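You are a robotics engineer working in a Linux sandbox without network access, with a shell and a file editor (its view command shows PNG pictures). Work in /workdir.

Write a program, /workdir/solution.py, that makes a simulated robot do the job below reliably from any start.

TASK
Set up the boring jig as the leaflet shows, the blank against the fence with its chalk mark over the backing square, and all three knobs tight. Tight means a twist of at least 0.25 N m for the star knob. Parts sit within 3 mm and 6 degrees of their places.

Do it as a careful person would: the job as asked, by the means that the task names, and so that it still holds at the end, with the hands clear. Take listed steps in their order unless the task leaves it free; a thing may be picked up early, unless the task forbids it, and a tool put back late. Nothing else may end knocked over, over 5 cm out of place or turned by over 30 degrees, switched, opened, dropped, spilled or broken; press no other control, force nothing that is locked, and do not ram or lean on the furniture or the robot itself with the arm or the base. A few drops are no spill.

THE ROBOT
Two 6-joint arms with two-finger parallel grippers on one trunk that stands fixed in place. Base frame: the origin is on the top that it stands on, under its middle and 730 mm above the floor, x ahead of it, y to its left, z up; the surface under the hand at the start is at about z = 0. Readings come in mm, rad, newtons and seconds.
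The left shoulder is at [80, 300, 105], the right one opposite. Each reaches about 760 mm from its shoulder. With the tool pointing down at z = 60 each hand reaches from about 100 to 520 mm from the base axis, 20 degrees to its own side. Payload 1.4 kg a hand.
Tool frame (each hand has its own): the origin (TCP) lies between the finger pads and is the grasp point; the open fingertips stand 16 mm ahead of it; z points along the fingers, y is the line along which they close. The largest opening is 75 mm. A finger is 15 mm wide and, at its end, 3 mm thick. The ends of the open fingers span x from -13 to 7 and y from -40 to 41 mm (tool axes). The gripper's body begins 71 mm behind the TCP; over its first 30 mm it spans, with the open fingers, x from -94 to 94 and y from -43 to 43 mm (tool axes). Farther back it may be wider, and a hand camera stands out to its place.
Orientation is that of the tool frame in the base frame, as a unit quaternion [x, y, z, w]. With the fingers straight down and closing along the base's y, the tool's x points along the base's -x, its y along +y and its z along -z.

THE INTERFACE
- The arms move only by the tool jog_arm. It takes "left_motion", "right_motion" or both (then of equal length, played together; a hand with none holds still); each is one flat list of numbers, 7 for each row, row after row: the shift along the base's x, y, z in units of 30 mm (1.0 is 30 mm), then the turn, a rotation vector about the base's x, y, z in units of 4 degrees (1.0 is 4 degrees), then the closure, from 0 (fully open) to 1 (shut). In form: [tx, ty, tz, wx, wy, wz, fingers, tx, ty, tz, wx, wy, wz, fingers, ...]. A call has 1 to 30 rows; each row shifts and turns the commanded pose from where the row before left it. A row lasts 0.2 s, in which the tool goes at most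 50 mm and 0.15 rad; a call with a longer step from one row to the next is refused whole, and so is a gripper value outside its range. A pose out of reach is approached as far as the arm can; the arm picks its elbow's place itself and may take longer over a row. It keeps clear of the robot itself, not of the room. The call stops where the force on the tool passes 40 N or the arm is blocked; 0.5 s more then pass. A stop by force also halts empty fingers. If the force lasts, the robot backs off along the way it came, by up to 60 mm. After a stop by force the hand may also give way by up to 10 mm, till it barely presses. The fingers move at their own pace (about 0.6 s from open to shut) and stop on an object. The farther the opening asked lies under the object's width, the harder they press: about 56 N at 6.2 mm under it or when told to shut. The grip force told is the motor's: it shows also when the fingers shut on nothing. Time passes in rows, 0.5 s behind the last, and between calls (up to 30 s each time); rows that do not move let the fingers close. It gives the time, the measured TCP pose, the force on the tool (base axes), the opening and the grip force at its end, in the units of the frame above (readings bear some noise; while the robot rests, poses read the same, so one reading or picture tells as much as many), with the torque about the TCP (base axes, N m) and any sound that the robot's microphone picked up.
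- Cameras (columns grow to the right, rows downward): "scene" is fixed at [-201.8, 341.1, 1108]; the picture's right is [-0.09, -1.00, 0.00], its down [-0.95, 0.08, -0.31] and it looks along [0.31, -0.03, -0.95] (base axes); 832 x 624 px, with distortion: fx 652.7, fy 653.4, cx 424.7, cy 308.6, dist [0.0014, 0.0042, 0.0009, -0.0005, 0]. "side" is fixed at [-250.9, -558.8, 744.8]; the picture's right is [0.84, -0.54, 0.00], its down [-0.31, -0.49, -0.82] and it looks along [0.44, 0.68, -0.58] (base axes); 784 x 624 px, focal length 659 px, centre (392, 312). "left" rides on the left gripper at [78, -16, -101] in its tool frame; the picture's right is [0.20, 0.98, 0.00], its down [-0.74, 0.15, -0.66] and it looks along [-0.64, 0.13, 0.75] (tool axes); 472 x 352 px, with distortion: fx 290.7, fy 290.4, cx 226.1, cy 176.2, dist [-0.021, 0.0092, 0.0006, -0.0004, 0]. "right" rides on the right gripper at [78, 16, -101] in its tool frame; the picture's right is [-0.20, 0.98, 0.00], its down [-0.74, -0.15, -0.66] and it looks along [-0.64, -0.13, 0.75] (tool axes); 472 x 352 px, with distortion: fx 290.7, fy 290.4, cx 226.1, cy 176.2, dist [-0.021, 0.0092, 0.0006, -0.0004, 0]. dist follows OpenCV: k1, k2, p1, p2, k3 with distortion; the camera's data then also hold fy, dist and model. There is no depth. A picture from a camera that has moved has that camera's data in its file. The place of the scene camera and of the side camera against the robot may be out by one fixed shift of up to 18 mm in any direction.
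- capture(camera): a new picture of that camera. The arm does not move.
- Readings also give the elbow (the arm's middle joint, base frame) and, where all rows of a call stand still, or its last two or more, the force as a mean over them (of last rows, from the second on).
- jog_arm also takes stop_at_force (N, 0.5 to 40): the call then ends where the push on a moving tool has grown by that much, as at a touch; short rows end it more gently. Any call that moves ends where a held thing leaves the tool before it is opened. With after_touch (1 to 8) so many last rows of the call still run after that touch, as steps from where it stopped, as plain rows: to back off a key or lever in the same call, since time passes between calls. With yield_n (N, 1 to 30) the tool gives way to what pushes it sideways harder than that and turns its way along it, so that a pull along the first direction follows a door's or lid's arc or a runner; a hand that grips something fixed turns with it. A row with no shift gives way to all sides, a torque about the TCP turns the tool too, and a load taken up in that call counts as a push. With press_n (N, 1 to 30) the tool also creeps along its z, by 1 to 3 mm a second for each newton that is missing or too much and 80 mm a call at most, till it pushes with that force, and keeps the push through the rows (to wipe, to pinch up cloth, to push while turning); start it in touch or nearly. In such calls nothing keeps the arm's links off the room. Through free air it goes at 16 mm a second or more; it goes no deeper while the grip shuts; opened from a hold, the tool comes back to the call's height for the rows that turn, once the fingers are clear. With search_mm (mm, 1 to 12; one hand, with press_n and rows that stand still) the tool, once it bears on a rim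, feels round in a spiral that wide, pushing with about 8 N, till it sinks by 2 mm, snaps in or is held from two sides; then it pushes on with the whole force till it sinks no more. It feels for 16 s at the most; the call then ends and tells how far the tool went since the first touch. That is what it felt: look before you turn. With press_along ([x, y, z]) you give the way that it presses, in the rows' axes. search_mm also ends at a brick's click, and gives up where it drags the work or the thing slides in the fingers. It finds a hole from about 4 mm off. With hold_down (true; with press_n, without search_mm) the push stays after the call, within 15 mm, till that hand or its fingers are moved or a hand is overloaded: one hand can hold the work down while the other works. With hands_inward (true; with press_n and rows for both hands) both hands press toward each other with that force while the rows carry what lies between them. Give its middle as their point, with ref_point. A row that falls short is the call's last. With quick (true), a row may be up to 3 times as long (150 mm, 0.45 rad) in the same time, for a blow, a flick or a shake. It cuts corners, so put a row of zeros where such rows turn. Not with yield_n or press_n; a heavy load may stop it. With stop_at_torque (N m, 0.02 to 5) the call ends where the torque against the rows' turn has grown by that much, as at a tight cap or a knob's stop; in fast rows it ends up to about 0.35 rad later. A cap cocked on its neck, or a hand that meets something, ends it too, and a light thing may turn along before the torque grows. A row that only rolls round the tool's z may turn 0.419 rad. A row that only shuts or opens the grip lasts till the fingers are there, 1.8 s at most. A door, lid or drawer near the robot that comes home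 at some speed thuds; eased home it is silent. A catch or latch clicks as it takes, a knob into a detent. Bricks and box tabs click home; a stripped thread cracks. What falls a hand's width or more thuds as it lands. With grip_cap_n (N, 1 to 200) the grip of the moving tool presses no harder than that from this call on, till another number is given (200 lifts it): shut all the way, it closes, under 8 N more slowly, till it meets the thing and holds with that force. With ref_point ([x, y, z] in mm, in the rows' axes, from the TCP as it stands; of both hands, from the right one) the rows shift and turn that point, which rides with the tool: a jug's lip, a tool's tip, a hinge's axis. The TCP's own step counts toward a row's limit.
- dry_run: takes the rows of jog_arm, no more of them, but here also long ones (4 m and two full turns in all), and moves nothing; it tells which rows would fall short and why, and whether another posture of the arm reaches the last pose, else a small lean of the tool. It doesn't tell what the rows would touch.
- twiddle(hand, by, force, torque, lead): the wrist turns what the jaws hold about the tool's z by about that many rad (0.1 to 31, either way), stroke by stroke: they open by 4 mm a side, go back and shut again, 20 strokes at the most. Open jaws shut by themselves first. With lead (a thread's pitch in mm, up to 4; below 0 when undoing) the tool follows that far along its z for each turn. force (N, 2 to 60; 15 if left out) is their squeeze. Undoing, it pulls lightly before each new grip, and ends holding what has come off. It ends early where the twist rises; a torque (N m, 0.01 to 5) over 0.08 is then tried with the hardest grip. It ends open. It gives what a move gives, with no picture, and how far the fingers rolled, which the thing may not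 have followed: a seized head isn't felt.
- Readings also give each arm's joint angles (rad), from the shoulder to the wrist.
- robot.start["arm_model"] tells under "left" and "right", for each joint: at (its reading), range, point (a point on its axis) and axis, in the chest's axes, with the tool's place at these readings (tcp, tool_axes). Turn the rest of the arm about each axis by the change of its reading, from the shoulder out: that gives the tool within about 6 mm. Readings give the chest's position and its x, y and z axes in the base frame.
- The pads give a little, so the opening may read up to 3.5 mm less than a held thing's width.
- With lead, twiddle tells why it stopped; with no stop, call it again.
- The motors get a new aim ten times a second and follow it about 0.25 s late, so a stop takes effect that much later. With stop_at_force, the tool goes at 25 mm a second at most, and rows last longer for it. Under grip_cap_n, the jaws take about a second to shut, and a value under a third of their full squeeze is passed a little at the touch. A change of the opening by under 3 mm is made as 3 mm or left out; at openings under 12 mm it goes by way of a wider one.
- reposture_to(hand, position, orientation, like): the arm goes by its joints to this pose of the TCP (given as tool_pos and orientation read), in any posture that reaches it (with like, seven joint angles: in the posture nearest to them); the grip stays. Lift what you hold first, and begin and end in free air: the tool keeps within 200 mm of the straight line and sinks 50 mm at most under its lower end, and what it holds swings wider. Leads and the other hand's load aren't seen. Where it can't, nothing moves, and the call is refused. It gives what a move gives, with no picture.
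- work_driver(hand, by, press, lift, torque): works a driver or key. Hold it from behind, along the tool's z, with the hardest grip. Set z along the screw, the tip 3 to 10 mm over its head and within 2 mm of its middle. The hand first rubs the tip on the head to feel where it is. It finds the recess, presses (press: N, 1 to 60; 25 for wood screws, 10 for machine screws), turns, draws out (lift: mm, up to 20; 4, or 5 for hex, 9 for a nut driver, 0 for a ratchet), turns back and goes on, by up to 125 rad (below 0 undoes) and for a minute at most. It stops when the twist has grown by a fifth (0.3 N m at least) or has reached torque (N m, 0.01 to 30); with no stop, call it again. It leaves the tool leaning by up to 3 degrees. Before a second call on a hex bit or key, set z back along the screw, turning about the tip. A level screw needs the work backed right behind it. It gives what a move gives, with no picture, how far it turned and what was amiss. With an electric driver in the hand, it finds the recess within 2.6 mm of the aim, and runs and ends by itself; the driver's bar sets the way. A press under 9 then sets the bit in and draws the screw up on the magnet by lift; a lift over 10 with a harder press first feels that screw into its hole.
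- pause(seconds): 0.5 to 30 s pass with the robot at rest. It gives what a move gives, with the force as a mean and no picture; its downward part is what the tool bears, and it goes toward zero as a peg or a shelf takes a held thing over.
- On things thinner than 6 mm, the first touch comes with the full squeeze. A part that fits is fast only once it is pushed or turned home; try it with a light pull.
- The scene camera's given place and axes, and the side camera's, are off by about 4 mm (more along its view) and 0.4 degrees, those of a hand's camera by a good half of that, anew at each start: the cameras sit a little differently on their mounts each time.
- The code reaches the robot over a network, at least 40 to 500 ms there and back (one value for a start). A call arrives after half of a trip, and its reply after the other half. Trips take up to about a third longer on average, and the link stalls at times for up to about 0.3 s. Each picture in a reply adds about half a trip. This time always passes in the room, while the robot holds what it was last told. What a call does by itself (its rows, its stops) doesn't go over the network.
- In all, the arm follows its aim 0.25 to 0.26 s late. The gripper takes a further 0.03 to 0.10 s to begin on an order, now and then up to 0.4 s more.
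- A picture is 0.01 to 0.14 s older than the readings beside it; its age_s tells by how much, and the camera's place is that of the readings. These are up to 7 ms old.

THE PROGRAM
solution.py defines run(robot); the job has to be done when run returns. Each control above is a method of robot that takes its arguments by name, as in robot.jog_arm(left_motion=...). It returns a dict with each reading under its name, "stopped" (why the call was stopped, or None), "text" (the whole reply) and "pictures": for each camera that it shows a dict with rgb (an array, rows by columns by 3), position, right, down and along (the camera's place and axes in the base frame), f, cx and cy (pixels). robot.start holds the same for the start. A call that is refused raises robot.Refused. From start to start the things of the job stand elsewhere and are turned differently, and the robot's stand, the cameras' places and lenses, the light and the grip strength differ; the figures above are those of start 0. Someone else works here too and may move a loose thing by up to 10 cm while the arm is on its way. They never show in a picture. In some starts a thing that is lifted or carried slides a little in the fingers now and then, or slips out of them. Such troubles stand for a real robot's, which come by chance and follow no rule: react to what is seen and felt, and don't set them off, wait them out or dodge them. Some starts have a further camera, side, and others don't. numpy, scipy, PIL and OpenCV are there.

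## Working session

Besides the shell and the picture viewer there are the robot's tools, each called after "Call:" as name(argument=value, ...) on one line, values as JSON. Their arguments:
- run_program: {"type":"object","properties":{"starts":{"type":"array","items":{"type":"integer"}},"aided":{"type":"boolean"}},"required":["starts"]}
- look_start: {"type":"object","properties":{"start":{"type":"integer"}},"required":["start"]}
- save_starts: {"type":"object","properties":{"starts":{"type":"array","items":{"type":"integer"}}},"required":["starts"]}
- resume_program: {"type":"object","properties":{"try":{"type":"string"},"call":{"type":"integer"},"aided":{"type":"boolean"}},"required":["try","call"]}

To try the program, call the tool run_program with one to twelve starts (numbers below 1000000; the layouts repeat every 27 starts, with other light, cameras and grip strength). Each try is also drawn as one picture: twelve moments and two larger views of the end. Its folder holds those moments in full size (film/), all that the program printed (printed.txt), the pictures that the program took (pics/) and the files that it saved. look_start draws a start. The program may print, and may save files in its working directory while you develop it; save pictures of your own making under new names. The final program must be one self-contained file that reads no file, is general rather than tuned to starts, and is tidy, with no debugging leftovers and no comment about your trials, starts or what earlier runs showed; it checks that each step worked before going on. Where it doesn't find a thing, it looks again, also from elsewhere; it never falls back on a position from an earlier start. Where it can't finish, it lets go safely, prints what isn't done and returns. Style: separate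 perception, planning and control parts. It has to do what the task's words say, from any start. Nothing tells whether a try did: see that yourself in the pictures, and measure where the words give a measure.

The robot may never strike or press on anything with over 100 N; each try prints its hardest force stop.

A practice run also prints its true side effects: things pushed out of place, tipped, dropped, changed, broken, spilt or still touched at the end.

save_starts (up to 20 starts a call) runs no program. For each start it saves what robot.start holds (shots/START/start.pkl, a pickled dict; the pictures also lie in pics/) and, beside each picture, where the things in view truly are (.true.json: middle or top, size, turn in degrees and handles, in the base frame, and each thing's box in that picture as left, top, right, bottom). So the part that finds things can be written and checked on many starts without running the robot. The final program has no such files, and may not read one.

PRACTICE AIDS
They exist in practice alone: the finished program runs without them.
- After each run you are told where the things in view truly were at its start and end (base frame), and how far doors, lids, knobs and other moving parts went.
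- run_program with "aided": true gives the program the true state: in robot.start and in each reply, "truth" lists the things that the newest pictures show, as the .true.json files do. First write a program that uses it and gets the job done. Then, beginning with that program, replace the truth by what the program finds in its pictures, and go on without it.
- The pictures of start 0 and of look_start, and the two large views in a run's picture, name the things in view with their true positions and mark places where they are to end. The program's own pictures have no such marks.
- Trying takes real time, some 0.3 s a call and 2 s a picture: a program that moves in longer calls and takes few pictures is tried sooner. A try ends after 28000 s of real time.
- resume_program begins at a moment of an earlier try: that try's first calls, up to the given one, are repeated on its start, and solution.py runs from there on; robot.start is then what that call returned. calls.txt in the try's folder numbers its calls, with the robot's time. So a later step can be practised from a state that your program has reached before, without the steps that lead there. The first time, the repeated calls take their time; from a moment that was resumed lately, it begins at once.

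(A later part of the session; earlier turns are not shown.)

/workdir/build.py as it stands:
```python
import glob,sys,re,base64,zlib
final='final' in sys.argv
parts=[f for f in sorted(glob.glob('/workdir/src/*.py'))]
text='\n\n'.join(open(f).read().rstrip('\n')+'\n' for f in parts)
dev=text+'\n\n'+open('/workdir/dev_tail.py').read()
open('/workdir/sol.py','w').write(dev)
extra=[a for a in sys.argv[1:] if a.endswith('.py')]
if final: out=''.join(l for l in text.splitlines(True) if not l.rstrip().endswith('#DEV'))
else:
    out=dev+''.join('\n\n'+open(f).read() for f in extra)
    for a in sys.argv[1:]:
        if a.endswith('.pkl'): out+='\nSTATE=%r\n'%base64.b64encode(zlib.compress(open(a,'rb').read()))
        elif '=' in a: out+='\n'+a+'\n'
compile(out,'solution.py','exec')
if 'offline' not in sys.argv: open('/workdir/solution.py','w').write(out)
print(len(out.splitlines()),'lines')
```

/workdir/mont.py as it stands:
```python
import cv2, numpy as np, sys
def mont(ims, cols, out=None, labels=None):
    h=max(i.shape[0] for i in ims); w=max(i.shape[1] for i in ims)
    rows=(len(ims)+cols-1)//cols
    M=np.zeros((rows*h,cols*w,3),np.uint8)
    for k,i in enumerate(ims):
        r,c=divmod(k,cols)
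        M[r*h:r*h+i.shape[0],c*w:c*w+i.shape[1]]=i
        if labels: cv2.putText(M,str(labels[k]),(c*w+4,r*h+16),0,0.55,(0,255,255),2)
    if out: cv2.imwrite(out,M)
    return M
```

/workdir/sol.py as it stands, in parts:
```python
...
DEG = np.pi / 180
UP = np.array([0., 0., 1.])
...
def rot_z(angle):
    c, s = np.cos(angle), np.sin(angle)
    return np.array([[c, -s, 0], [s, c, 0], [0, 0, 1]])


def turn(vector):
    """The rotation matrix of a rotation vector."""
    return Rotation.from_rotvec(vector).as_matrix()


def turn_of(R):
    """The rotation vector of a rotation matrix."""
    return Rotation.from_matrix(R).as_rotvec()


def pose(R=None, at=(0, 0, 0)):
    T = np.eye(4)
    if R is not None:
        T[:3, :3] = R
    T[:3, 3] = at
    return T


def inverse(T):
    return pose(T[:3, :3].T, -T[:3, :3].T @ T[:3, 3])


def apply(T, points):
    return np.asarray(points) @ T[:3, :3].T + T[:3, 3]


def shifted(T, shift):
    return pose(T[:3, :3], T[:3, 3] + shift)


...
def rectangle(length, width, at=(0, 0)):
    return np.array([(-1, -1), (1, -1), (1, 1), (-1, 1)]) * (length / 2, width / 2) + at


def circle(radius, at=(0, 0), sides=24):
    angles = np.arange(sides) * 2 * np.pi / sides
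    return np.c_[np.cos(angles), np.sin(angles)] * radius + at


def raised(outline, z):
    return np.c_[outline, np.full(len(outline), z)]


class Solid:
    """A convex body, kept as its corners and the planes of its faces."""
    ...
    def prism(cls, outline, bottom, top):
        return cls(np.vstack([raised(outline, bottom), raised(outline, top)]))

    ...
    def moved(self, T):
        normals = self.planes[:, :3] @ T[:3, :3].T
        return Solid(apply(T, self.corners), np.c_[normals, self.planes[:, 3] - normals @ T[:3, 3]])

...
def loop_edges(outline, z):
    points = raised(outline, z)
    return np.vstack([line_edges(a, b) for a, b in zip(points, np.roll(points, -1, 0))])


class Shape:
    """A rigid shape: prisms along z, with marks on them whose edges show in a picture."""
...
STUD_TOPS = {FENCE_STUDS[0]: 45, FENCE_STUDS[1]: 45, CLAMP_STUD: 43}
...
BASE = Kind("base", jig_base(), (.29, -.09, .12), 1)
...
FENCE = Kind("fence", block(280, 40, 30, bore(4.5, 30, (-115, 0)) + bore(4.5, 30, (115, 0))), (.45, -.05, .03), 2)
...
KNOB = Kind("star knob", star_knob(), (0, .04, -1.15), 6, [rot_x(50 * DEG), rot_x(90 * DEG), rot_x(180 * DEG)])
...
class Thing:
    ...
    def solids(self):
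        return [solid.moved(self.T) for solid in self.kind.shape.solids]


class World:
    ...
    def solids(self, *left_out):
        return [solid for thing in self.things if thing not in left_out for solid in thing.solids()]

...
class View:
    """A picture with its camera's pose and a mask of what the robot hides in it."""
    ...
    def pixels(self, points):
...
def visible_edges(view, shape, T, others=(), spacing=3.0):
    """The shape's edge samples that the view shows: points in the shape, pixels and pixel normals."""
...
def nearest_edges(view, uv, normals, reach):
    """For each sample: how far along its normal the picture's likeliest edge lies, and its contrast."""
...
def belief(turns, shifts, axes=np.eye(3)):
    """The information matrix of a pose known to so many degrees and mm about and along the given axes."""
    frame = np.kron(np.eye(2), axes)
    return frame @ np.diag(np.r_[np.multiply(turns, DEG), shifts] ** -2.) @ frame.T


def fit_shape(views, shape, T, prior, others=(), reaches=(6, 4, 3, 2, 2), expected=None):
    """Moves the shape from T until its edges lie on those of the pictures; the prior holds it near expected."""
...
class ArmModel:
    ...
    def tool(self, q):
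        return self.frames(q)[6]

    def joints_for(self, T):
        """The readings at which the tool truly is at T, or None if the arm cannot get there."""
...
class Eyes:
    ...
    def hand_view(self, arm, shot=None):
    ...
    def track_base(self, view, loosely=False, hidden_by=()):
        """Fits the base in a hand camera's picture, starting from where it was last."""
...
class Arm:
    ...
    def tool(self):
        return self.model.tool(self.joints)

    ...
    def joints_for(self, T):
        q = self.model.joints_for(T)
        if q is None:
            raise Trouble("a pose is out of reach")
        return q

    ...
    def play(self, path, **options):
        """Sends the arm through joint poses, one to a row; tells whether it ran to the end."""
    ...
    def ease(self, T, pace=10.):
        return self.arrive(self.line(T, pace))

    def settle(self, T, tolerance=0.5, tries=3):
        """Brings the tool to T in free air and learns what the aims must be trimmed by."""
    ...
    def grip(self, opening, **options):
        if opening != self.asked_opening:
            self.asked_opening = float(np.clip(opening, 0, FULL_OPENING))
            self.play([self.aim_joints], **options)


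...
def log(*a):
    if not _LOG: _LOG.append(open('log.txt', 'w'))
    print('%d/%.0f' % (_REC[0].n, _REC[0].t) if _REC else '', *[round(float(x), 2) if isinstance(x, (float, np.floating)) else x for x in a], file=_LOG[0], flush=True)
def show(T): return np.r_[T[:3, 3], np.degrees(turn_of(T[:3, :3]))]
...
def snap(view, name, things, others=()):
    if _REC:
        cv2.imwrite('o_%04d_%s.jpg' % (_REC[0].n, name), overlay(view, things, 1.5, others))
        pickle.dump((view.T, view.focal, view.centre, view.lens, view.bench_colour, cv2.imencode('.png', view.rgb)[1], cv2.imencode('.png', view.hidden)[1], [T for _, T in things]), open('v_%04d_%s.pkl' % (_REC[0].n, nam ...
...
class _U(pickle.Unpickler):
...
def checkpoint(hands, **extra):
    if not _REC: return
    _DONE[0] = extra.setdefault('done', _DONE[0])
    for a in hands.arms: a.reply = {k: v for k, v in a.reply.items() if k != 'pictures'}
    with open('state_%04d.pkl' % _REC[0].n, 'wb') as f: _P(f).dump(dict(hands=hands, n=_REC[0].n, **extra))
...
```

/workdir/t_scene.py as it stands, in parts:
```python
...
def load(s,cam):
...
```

View /workdir/v/a.png

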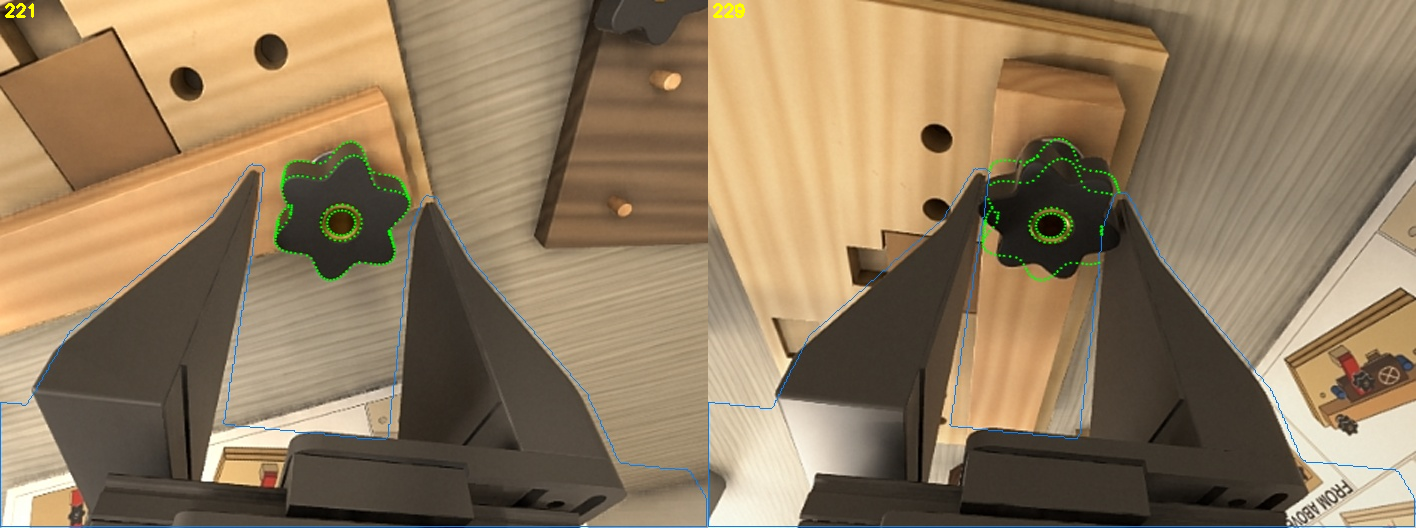

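```bash
cd /workdir && grep -E "lowered|entry|at grasp|STEP" runs/014_start24/log.txt | cut -c1-100; cat > t_v.py <<'E'
from sol import *
import pickle, glob
def loadv(f):
    T, focal, centre, lens, bc, png, hid, Ts = pickle.load(open(f,'rb'))
    v = View(dict(rgb=cv2.imdecode(png,1), f=focal[0], fy=focal[1], cx=centre[0], cy=centre[1], dist=lens), T)
    v.hidden = cv2.imdecode(hid,0); v.bench_colour = bc
    return v, Ts
def state(f):
    import sol
    return sol._U(open(f,'rb')).load()
E
cat > t_h.py <<'E'
from t_v import *
top = Shape([], [loop_edges(rectangle(300,180),0)] + [BASE.shape.fixed_edges[np.abs(BASE.shape.fixed_edges[:,2])<0.01]])
def scan(v, B, edges, solids, zs):
    out=[]
    for z in zs:
        s=Shape([], [edges+np.r_[0,0,z,0,0,0]])
        p,uv,n=visible_edges(v,s,B,solids,1.5)
        if len(p)<8: return None
        o,c=nearest_edges(v,uv,n,2)
        out.append(np.mean(c*np.exp(-o**2/0.5)))
    return np.array(out)
for run,fs in (('014_start24',['0051_sight','0054_sight','0064_check','0086_check','0134_sight','0164_check','0177_sight','0192_check','0204_sight','0209_sight']),('014_start12',['0051_sight','0057_sight'])):
  for f in fs:
    v,Ts=loadv(f'runs/{run}/v_{f}.pkl')
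    B=state(f'runs/{run}/state_0064.pkl' if run[-2:]=='24' else glob.glob(f'runs/{run}/state_0060.pkl')[0])['hands'].world.base.T
    others=[]
    if run[-2:]=='24' and f>'0080': others=[s.moved(B@pose(at=(0,53.4,15))) for s in FENCE.shape.solids]
    fit=fit_shape([v],top,B,belief((2,2,2),(5,5,5)),others,(6,4,3,2,2)); B=fit.T
    slab=[BASE.shape.solids[0].moved(B)]
    res={}
    zs=np.arange(-42,-30,.25); r=scan(v,B,loop_edges(rectangle(300,180),0),[Solid.prism(rectangle(300,180),-29,0).moved(B)]+others,zs)
    if r is not None: res['bottom']=(zs[r.argmax()],round(r.max(),3))
    zs=np.arange(38,50,.25)
    for st in STUD_TOPS:
        r=scan(v,B,loop_edges(circle(3.6,st),0),others,zs)
        if r is not None: res[st]=(zs[r.argmax()],round(r.max(),3))
    if others:
        zs=np.arange(25,36,.25); r=scan(v,B,loop_edges(rectangle(280,40,(0,53.4)),0),[],zs)
        if r is not None: res['fence top']=(zs[r.argmax()],round(r.max(),3))
    print(run,f,round(fit.support,2),{k:(float(a),float(b)) for k,(a,b) in res.items()})
E
python3 t_h.py
```

```text
18/50 STEP backing square
46/88     at grasp [0.16 0.14 0.25] [-0.1 -0.2 -0.3]
59/114     entry [ 0.19  0.35 -0.96] [ 0.8 -0.3 -0.2]
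60/117     lowered [ 0.84  0.34 -0.12] [1.  0.5 1.3]
64/121 STEP fence
71/137     at grasp [ 0.16  0.23 -0.32] [-2.  -1.1  0.1]
81/155     entry [0.02 0.51 1.03] [-0.6 -0.4 -1.4]
82/159     lowered [-0.16  1.   -0.74] [-1.1 -0.8 -2.7]
86/163 STEP left washer
95/187     at grasp [-1.7  -0.94 -2.97] [-1.1 -1.2 -0.3]
107/208     at grasp [-0.07  0.11 -1.64] [ 0.9  0.8 -0.1]
119/229     at grasp [ 0.12  0.21 -1.68] [-3.2 -1.9 -1.2]
130/248     at grasp [0.11 0.37 0.73] [-1.3 -0.9 -1.3]
145/274     entry [-0.16 -0.33  0.11] [ 0.5 -0.7 -0.9]
146/277     lowered [0.34 0.03 6.22] [-0.4 -0.2  4.1]
159/300     entry [ 0.04 -0.25 -1.05] [-0.6 -0.3 -0.5]
160/302     lowered [ 0.77  0.25 -0.13] [ 0.2  0.  -0.8]
164/306 STEP right washer
173/331     at grasp [-0.73 -0.27  1.13] [5.1 7.  2.1]
187/357     entry [ 0.22 -0.04 -0.1 ] [1.  0.3 0.2]
188/360     lowered [-0.21  1.01 -1.23] [-1.  -0.6 -0.1]
192/364 STEP left star knob
200/384     at grasp [ 0.45 -0.55  2.07] [ 1.   0.7 -0.1]
014_start24 0051_sight 0.74 {(35, -35): (49.0, 0.02)}
014_start24 0054_sight 0.73 {(35, -35): (44.75, 0.029)}
014_start24 0064_check 0.81 {(35, -35): (48.25, 0.022)}
014_start24 0086_check 0.74 {(-115, 53.4): (40.5, 0.117), 'fence top': (30.0, 0.083)}
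014_start24 0134_sight 0.65 {'bottom': (-36.25, 0.17), (-115, 53.4): (41.0, 0.044), (35, -35): (44.0, 0.043), 'fence top': (29.5, 0.047)}
014_start24 0164_check 0.53 {'bottom': (-36.0, 0.165), (-115, 53.4): (39.5, 0.038), 'fence top': (28.25, 0.044)}
014_start24 0177_sight 0.83 {'bottom': (-31.75, 0.055), (115, 53.4): (39.5, 0.017), 'fence top': (30.75, 0.036)}
014_start24 0192_check 0.79 {'bottom': (-32.0, 0.053), (115, 53.4): (41.0, 0.029), 'fence top': (30.75, 0.054)}
014_start24 0204_sight 0.77 {'bottom': (-41.25, 0.104), (-115, 53.4): (41.5, 0.012), 'fence top': (30.25, 0.051)}
014_start24 0209_sight 0.76 {'bottom': (-37.5, 0.109), (-115, 53.4): (39.25, 0.011), 'fence top': (30.25, 0.05)}
014_start12 0051_sight 0.74 {(35, -35): (44.5, 0.056)}
014_start12 0057_sight 0.74 {(35, -35): (44.75, 0.051)}
```

```bash
cd /workdir && cat > t_z.py <<'E'
from t_v import *
from mont import mont
top = Shape([], [loop_edges(rectangle(300,180),0)] + [BASE.shape.fixed_edges[np.abs(BASE.shape.fixed_edges[:,2])<0.01]])
ims=[];lab=[]
B0=state('runs/014_start24/state_0064.pkl')['hands'].world.base.T
for f,st in (('0086_check',(-115,53.4)),('0134_sight',(-115,53.4)),('0192_check',(115,53.4)),('0078_sight',(35,-35)),('0054_sight',(35,-35)),('0064_check',(35,-35)),('0134_sight',(-150,90)),('0164_check',(-150,90))):
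    v,Ts=loadv(f'runs/014_start24/v_{f}.pkl')
    others=[s.moved(B0@pose(at=(0,53.4,15))) for s in FENCE.shape.solids] if f>'0080' else []
    B=fit_shape([v],top,B0,belief((2,2,2),(5,5,5)),others,(6,4,3,2,2)).T
    zs=(43,) if st[0]!=-150 else (-36,-38)
    c=v.pixels(apply(B,(*st,zs[0]-3))); u0,v0=(c-28).astype(int); Z=7
    im=cv2.resize(cv2.copyMakeBorder(v.rgb[...,::-1],60,60,60,60,0)[v0+60:v0+116,u0+60:u0+116],None,fx=Z,fy=Z,interpolation=cv2.INTER_CUBIC)
    for z in zs:
        pts=raised(circle(4,st),z) if st[0]!=-150 else np.array([(-150+k,90,z) for k in range(0,20,2)]+[(-150,90-k,z) for k in range(0,20,2)])
        for p in v.pixels(apply(B,pts)): cv2.circle(im,tuple(((p-(u0,v0)+.5)*Z).astype(int).tolist()),1,(0,255,0),-1)
    ims.append(im);lab.append(f)
mont(ims,4,'v/a.png',lab)
E
python3 t_z.py
```

```text
(no output)
```

View /workdir/v/a.png

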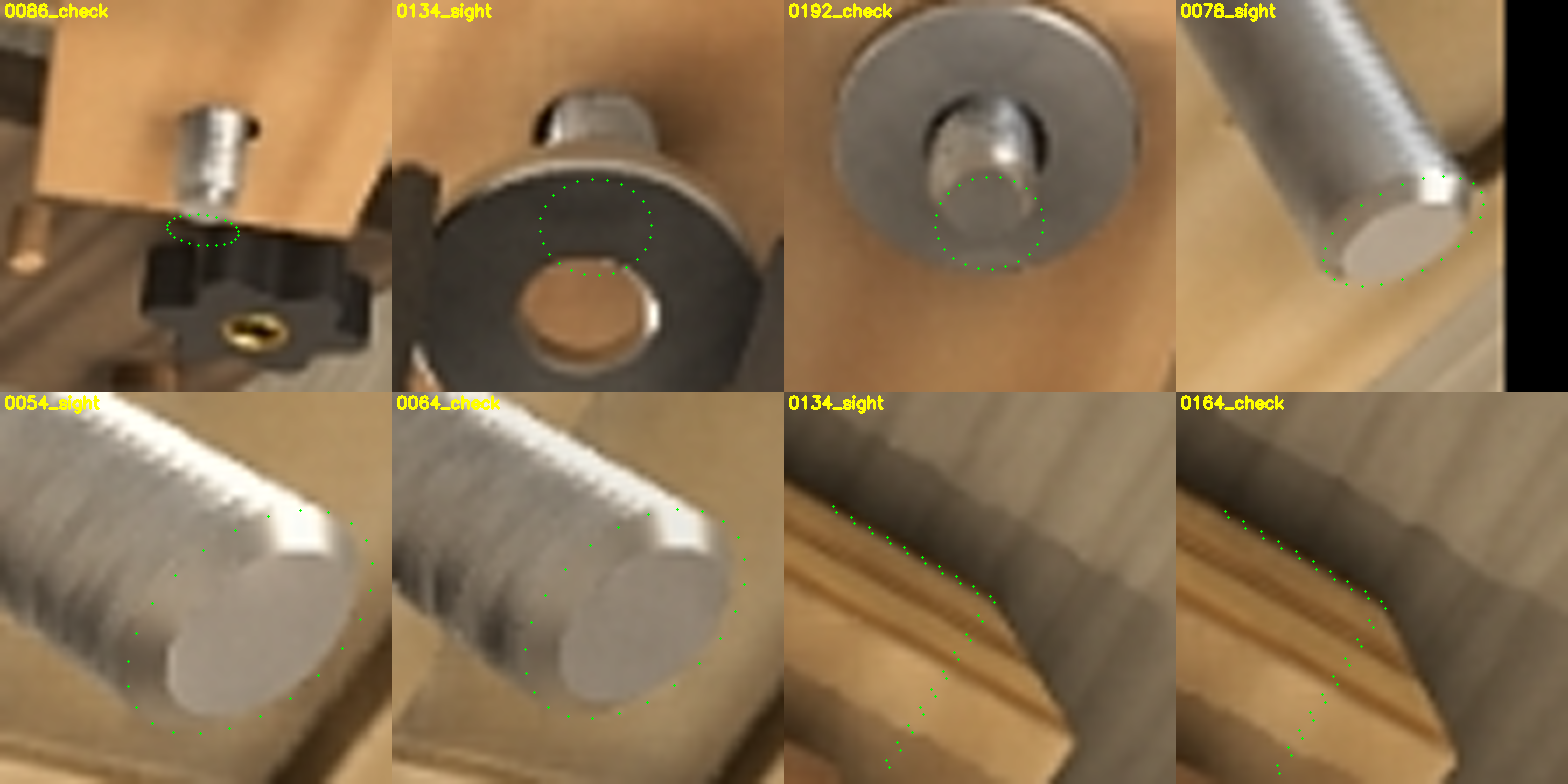

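```bash
cd /workdir
cat > x4.py <<'E'
def about(T, centre, angle, dz=0.):
    return pose(at=centre + UP * dz) @ pose(rot_z(angle)) @ pose(at=-centre) @ T

def experiment(job, d):
    h = job.hands; plan = d['plan']; arm = plan.arm; goal = d['goal']; robot = h.robot
    seat = h.world.base.T @ plan.seat; c = seat[:3, 3]
    def ang(): return np.degrees(turn_of(arm.tool[:3, :3] @ goal[:3, :3].T)[2])
    def st(name):
        log(name, 'knob', (arm.tool @ arm.held - seat)[:3, 3], 'ang', ang(), 'F', arm.force, 'T', arm.torque, 'open', arm.opening, arm.reply.get('stopped'), [l for l in arm.reply['text'].split('\n') if not l.startswith(('left_', 'right_', 'chest', 'time', 'stopped'))])
    def look():
        view = h.eyes.hand_view(arm); h.eyes.track_base(view)
        fit = fit_shape([view], KNOB.shape, arm.tool @ arm.held, belief((1, 1, 20), (.5, .5, 3)))
        log('seen', fit.support, show(inverse(h.world.base.T @ plan.seat) @ fit.T)); snap(view, 'knob', [(KNOB.shape, fit.T)])
    arm.settle(shifted(goal, UP * 9), 0.35, 2); st('above')
    arm.ease(shifted(goal, UP * 3), 4); st('down')
    def arc(a, b, z0, z1, pace=0.13, **o):
        n = int(abs(b - a) * DEG / pace) + 1
        return arm.play([arm.joints_for(about(goal, c, (a + (b - a) * k / n) * DEG, z0 + (z1 - z0) * k / n)) + arm.trim for k in range(1, n + 1)], **o)
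    z = 5.3
    for k in range(16):
        done = arc(0, -180, z - 1, z - 1.6, stop_at_torque=0.25); st('stroke %d' % k)
        z = max(z - 0.625, 0)
        if not done: break
        arm.grip(54)
        if k % 2 == 0: look()
        arc(-180, 0, z, z); st('  back')
        arm.grip(0)
    a = ang(); a = a - 360 if a > 20 else a
    look()
    for k in range(14):
        arc(a, a - 2.5, z, z); a -= 2.5; st('more %.1f' % a)
        if abs(arm.torque[2]) > 1.3 or a < -235: break
    look()
    checkpoint(h, plan=plan, goal=goal)
    for k in range(16):
        arc(a, a + 2.5, z, z); a += 2.5; st('undo %.1f' % a)
    look()
E
python3 build.py x4.py runs/014_start24/state_0209.pkl
```

```text
2063 lines
```

Call:
resume_program(try="014_start24", call=209)

```text
start 24: the program ran to its end; ended at 594 s after 82 calls; force stops 0; side effects: jig knob1 is still touched; picture: runs/016_start24/film.png
truly, at the start (base frame, mm): backing square middle [60.0, 129.0, 6.0], turned 26.0 degrees; beech fence middle [420.0, 370.0, 15.0], turned -94.0 degrees; washer middle [371.0, 671.0, 25.0], turned -107.0 degrees; stop pin middle [102.0, 486.0, 18.0], turned -144.0 degrees; washer middle [323.0, 686.0, 25.0], turned -107.0 degrees; stop pin middle [15.0, 573.0, 18.0], turned 12.0 degrees; opener blank middle [360.0, 50.0, 11.0], turned -30.0 degrees; heel block middle [419.0, 155.0, 13.0], turned 101.0 degrees; clamp bar middle [262.0, 166.0, 7.0], turned -92.0 degrees; star knob middle [437.0, 694.0, 14.0], turned 164.0 degrees; star knob middle [435.0, 615.0, 27.0], turned 93.0 degrees; star knob middle [310.0, 595.0, 27.0], turned 177.0 degrees; cross screw middle [463.0, -298.0, 24.0], turned -90.0 degrees; cross screw middle [463.0, -342.0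, 24.0], turned -90.0 degrees; screw block middle [463.0, -320.0, 11.0], turned -90.0 degrees; jig base middle [278.0, 350.0, 41.0], turned -90.0 degrees
truly, at the end (base frame, mm): backing square middle [288.0, 380.0, 32.0], turned -180.0 degrees; beech fence middle [331.0, 350.0, 53.0], turned -90.0 degrees; washer middle [331.0, 235.0, 70.0], turned 178.0 degrees; stop pin middle [102.0, 486.0, 18.0], turned -144.0 degrees; stop pin middle [15.0, 573.0, 18.0], turned 12.0 degrees; opener blank middle [360.0, 50.0, 11.0], turned -30.0 degrees; heel block middle [419.0, 155.0, 13.0], turned 101.0 degrees; clamp bar middle [262.0, 166.0, 7.0], turned -92.0 degrees; star knob middle [437.0, 694.0, 14.0], turned 164.0 degrees; star knob middle [332.0, 465.0, 83.0], turned -52.0 degrees; star knob middle [310.0, 595.0, 27.0], turned 177.0 degrees; cross screw middle [463.0, -298.0, 24.0], turned -90.0 degrees; cross screw middle [463.0, -342.0, 24.0], turned -90.0 degrees; screw block middle [463.0, -320.0, 11.0], turned -90.0 degrees; jig base middle [278.0, 350.0, 41.0], turned -90.0 degrees; stop holder middle [208.0, 585.0, 10.0], turned -90.0 degrees
```

```bash
cd /workdir; cut -c1-260 runs/016_start24/log.txt
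```

```text
210/401     settle [0.14 0.45 0.22] [ 0.18 -0.32  0.45 -0.16 -0.09  0.15]
211/404     settle [0.23 0.45 0.22] [ 0.16 -0.31  0.39 -0.18 -0.07  0.1 ]
211/404 above knob [-0.24 -0.47  8.78] ang -0.01 F [0.2 0.2 0.3] T [-0.04  0.02  0.03] open 36.7 None ["left joints allow a turn about the tool's z of: [4.014, -0.175]"]
212/406 down knob [ 0.32 -0.49  5.39] ang -0.14 F [-0.9  0.6  0.5] T [-0.08  0.11 -0.06] open 36.7 None ["left joints allow a turn about the tool's z of: [4.014, -0.175]"]
213/412 stroke 0 knob [0.7  0.33 5.04] ang -179.36 F [4.5 0.3 1.7] T [0.14 0.11 0.08] open 36.7 None ["left joints allow a turn about the tool's z of: [1.047, -3.142]"]
215/413   base True 0.52 314 [-0.79  0.47  0.75  0.03  0.08 -0.1 ]
215/413 seen 0.66 [   0.53   -0.29    4.93   -0.55    0.16 -178.75]
216/420   back knob [0.97 0.15 5.75] ang -0.33 F [0.3 0.6 1.7] T [-0.03  0.03 -0.06] open 53.7 None ["left joints allow a turn about the tool's z of: [4.014, -0.175]"]
218/427 stroke 1 knob [ 1.17 -0.7   5.52] ang -179.91 F [9.9 3.5 3.7] T [-0.19  0.19  0.12] open 36.7 None ["left joints allow a turn about the tool's z of: [1.047, -3.142]"]
220/434   back knob [0.47 0.45 4.75] ang -0.24 F [0.8 1.7 0.4] T [ 0.04  0.01 -0.05] open 53.7 None ["left joints allow a turn about the tool's z of: [4.014, -0.175]"]
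222/441 stroke 2 knob [0.9  0.57 4.38] ang -179.76 F [6.8 1.1 3.2] T [0.1  0.18 0.13] open 36.7 None ["left joints allow a turn about the tool's z of: [1.047, -3.142]"]
224/442   base True 0.52 310 [-0.43  0.01 -0.16  0.02  0.11 -0.06]
224/442 seen 0.66 [   0.65   -0.38    3.65   -0.17   -0.18 -178.79]
225/449   back knob [1.88 0.07 3.98] ang -0.53 F [-0.1  1.3 -0.8] T [ 0.03 -0.09 -0.05] open 53.7 None ["left joints allow a turn about the tool's z of: [4.014, -0.175]"]
227/457 stroke 3 knob [1.05 0.03 3.27] ang -179.72 F [4.2 2.4 2.5] T [-0.14  0.15  0.08] open 36.7 None ["left joints allow a turn about the tool's z of: [1.047, -3.142]"]
229/464   back knob [0.62 0.37 3.05] ang -0.28 F [3.1 2.5 1.7] T [-0.04  0.04 -0.08] open 53.7 None ["left joints allow a turn about the tool's z of: [4.014, -0.175]"]
231/473 stroke 4 knob [ 1.08 -0.77  2.61] ang -179.9 F [-4.3 -0.7 -0.4] T [-0.11  0.22 -0.02] open 36.5 None ["left joints allow a turn about the tool's z of: [1.047, -3.142]"]
233/474   base True 0.51 307 [-0.22 -0.32  0.14  0.08  0.14 -0.31]
233/474 seen 0.64 [   0.77   -0.35    2.12    0.26   -0.89 -179.03]
234/480   back knob [0.75 1.   2.47] ang -0.3 F [5.7 4.6 2.3] T [-0.03  0.09 -0.06] open 53.5 None ["left joints allow a turn about the tool's z of: [4.014, -0.175]"]
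236/488 stroke 5 knob [0.65 0.63 1.26] ang -179.32 F [1.1 0.  1.9] T [ 0.19 -0.02  0.14] open 36.7 None ["left joints allow a turn about the tool's z of: [1.047, -3.142]"]
238/495   back knob [1.01 1.27 2.17] ang -0.3 F [4.2 4.7 1.4] T [ 0.07  0.11 -0.04] open 53.7 None ["left joints allow a turn about the tool's z of: [4.014, -0.175]"]
240/502 stroke 6 knob [1.02 0.34 1.11] ang -179.74 F [5.6 1.3 3.6] T [0.01 0.32 0.1 ] open 36.7 None ["left joints allow a turn about the tool's z of: [1.047, -3.142]"]
242/504   base True 0.54 299 [ 0.04  0.26 -0.01  0.01  0.16 -0.12]
242/504 seen 0.65 [   0.7    -0.43    1.06   -0.29   -0.13 -178.96]
243/510   back knob [ 1.27 -0.43  1.48] ang -0.19 F [3.4 4.8 0.4] T [-0.01 -0.07 -0.1 ] open 53.7 None ["left joints allow a turn about the tool's z of: [4.014, -0.175]"]
245/518 stroke 7 knob [0.88 0.18 0.97] ang -179.6 F [4.9 1.1 2.8] T [-0.09  0.24  0.05] open 36.7 None ["left joints allow a turn about the tool's z of: [1.047, -3.142]"]
247/525   back knob [0.98 0.7  1.06] ang -0.11 F [1.2 1.7 1. ] T [ 0.06  0.07 -0.08] open 53.7 None ["left joints allow a turn about the tool's z of: [4.014, -0.175]"]
249/532 stroke 8 knob [0.9  0.79 0.43] ang -179.47 F [4.4 1.1 2.9] T [-0.01  0.27  0.09] open 36.7 None ["left joints allow a turn about the tool's z of: [1.047, -3.142]"]
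251/534   base True 0.52 296 [ 0.22  0.16 -0.11  0.04  0.12 -0.24]
251/534 seen 0.65 [   0.72   -0.28   -0.18   -0.31   -0.04 -178.66]
252/540   back knob [0.89 0.84 0.24] ang -0.18 F [-1.4 -2.  -1.8] T [ 0.1   0.08 -0.06] open 53.7 None ["left joints allow a turn about the tool's z of: [4.014, -0.175]"]
254/548 stroke 9 knob [ 0.94  0.43 -0.35] ang -179.72 F [6.6 2.6 3.3] T [0.08 0.18 0.1 ] open 36.7 None ["left joints allow a turn about the tool's z of: [1.047, -3.142]"]
256/555   back knob [ 0.88 -0.1  -0.1 ] ang -0.27 F [-5.  -2.  -2.2] T [ 0.06 -0.03 -0.1 ] open 53.7 None ["left joints allow a turn about the tool's z of: [4.014, -0.175]"]
258/563    stopped: stopped in row 21 (left hand): the torque grew by the amount asked; the commanded pose is now the measured one 2.09 [-1.6 -0.1  0.3]
258/563 stroke 10 knob [ 0.91  0.36 -0.12] ang -145.0 F [-1.6 -0.1  0.3] T [-0.01  0.04 -0.08] open 36.7 stopped in row 21 (left hand): the torque grew by the amount asked; the commanded pose is now the measured one ["left joints allow a turn about the tool's 
259/563   base True 0.51 213 [-0.49 -0.66 -0.61  0.03  0.16 -0.11]
259/563 seen 0.6 [   1.19   -0.15   -0.63   -0.2    -0.68 -144.11]
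260/565 more -147.5 knob [ 1.29  0.01 -0.  ] ang -145.54 F [4.4 3.4 3.4] T [-0.6   0.31  0.26] open 36.7 None ["left joints allow a turn about the tool's z of: [1.571, -2.618]"]
261/566 more -150.0 knob [ 1.4  -0.08 -0.06] ang -147.38 F [3.6 3.2 2.4] T [-0.46  0.21  0.27] open 36.7 None ["left joints allow a turn about the tool's z of: [1.571, -2.618]"]
262/567 more -152.5 knob [ 1.38 -0.28 -0.22] ang -149.55 F [-2.5  0.2  0.2] T [-0.31  0.18  0.49] open 36.7 None ["left joints allow a turn about the tool's z of: [1.571, -2.618]"]
263/568 more -155.0 knob [ 1.53 -0.12 -0.11] ang -151.64 F [5.5 3.8 2.4] T [-0.18 -0.04  0.43] open 36.7 None ["left joints allow a turn about the tool's z of: [1.571, -2.618]"]
264/568 more -157.5 knob [ 1.39 -0.22 -0.06] ang -153.69 F [1.9 3.2 1.7] T [-0.15 -0.09  0.37] open 36.7 None ["left joints allow a turn about the tool's z of: [1.396, -2.793]"]
265/570 more -160.0 knob [ 1.54 -0.15 -0.14] ang -156.43 F [5.3 4.6 3.5] T [-0.42  0.26  0.46] open 36.7 None ["left joints allow a turn about the tool's z of: [1.396, -2.793]"]
266/570 more -162.5 knob [ 1.81 -0.28  0.05] ang -158.64 F [10.6  5.7  5.3] T [-0.66  0.48  0.69] open 36.7 None ["left joints allow a turn about the tool's z of: [1.396, -2.793]"]
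267/571 more -165.0 knob [ 1.56 -0.38 -0.11] ang -161.06 F [5.6 4.1 3. ] T [-0.5   0.25  0.57] open 36.7 None ["left joints allow a turn about the tool's z of: [1.396, -2.793]"]
268/572 more -167.5 knob [ 1.65 -0.41 -0.27] ang -163.14 F [4.5 4.5 4.1] T [-0.65  0.21  0.56] open 36.7 None ["left joints allow a turn about the tool's z of: [1.222, -2.967]"]
269/573 more -170.0 knob [ 1.71 -0.3  -0.15] ang -164.93 F [5.7 4.4 4.6] T [-0.61  0.25  0.72] open 36.7 None ["left joints allow a turn about the tool's z of: [1.222, -2.967]"]
270/574 more -172.5 knob [ 1.85 -0.45 -0.22] ang -167.31 F [7.2 5.5 4.9] T [-0.66  0.23  0.78] open 36.7 None ["left joints allow a turn about the tool's z of: [1.222, -2.967]"]
271/575 more -175.0 knob [ 1.67 -0.24 -0.2 ] ang -169.21 F [3.5 2.7 3.7] T [-0.4  -0.14  0.78] open 36.7 None ["left joints allow a turn about the tool's z of: [1.222, -2.967]"]
272/576 more -177.5 knob [ 1.6  -0.36 -0.14] ang -171.41 F [2.2 2.7 2.2] T [-0.15 -0.37  0.67] open 36.7 None ["left joints allow a turn about the tool's z of: [1.047, -3.142]"]
273/577 more -180.0 knob [ 1.64 -0.65 -0.3 ] ang -173.72 F [-2.   3.3  0.2] T [-0.75  0.1   0.85] open 36.7 None ["left joints allow a turn about the tool's z of: [1.047, -3.142]"]
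274/577   base True 0.6 291 [ 0.35  0.07  0.98 -0.07 -0.03 -0.42]
274/577 seen 0.58 [   0.97   -0.68   -1.76    0.59   -1.19 -171.4 ]
275/579 undo -177.5 knob [ 1.44 -0.61 -0.21] ang -173.83 F [-2.3  1.9 -0.3] T [ 0.04 -0.38  0.3 ] open 36.7 None ["left joints allow a turn about the tool's z of: [1.047, -3.142]"]
276/580 undo -175.0 knob [ 1.07 -0.56 -0.29] ang -173.51 F [-5.2 -1.3  0.3] T [ 0.13 -0.33 -0.02] open 36.7 None ["left joints allow a turn about the tool's z of: [1.222, -2.967]"]
277/581 undo -172.5 knob [ 1.03 -0.5  -0.25] ang -172.96 F [-2.1 -0.1 -0.1] T [ 0.12 -0.19 -0.26] open 36.7 None ["left joints allow a turn about the tool's z of: [1.222, -2.967]"]
278/582 undo -170.0 knob [ 1.07 -0.43 -0.33] ang -171.89 F [3.5 1.1 0.4] T [-0.35  0.18 -0.13] open 36.7 None ["left joints allow a turn about the tool's z of: [1.222, -2.967]"]
279/583 undo -167.5 knob [ 0.99 -0.4  -0.38] ang -171.38 F [-3.5 -0.1 -0.3] T [-0.39  0.06 -0.5 ] open 36.7 None ["left joints allow a turn about the tool's z of: [1.222, -2.967]"]
280/584 undo -165.0 knob [ 0.84 -0.29 -0.48] ang -169.62 F [-10.6  -4.8  -2.2] T [ 0.3  -0.53 -0.82] open 36.7 None ["left joints allow a turn about the tool's z of: [1.396, -2.793]"]
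281/585 undo -162.5 knob [ 0.98 -0.69 -0.55] ang -167.19 F [-8.6 -0.8 -1.6] T [-0.43 -0.21 -0.75] open 36.7 None ["left joints allow a turn about the tool's z of: [1.396, -2.793]"]
282/586 undo -160.0 knob [ 0.83 -0.43 -0.37] ang -164.58 F [-7.3 -1.1 -1.2] T [-0.2  -0.14 -0.67] open 36.7 None ["left joints allow a turn about the tool's z of: [1.396, -2.793]"]
283/587 undo -157.5 knob [ 0.93 -0.51 -0.42] ang -162.36 F [-8.7 -2.6 -1.1] T [-0.29 -0.16 -0.75] open 36.7 None ["left joints allow a turn about the tool's z of: [1.396, -2.793]"]
284/588 undo -155.0 knob [ 1.06 -0.31 -0.44] ang -159.48 F [-3.7 -1.2 -0.8] T [-0.59  0.38 -0.7 ] open 36.7 None ["left joints allow a turn about the tool's z of: [1.571, -2.618]"]
285/589 undo -152.5 knob [ 0.96 -0.36 -0.38] ang -156.64 F [-3.4 -0.5 -1.1] T [-0.63  0.36 -0.4 ] open 36.7 None ["left joints allow a turn about the tool's z of: [1.571, -2.618]"]
286/590 undo -150.0 knob [ 1.25 -0.2  -0.21] ang -153.75 F [7.7 3.5 2.4] T [-0.66  0.36 -0.42] open 36.7 None ["left joints allow a turn about the tool's z of: [1.571, -2.618]"]
287/591 undo -147.5 knob [ 0.62 -0.35 -0.51] ang -151.01 F [-0.7  0.5  0.9] T [-0.63  0.33 -0.35] open 36.7 None ["left joints allow a turn about the tool's z of: [1.571, -2.618]"]
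288/592 undo -145.0 knob [ 0.7  -0.35 -0.39] ang -148.1 F [-2.  0.  0.] T [-0.57  0.39 -0.29] open 36.7 None ["left joints allow a turn about the tool's z of: [1.571, -2.443]"]
289/592 undo -142.5 knob [ 0.83 -0.2  -0.48] ang -145.2 F [0.5 2.  0.8] T [-0.63  0.28 -0.23] open 36.7 None ["left joints allow a turn about the tool's z of: [1.745, -2.443]"]
290/594 undo -140.0 knob [ 0.78 -0.39 -0.56] ang -141.93 F [-3.1  0.8  0.3] T [-0.53  0.15 -0.22] open 36.7 None ["left joints allow a turn about the tool's z of: [1.745, -2.443]"]
291/594   base True 0.47 208 [-0.65 -0.75 -1.1   0.03  0.08 -0.39]
291/594 seen 0.64 [   1.35   -0.03   -0.8    -0.34   -0.28 -141.7 ]
```

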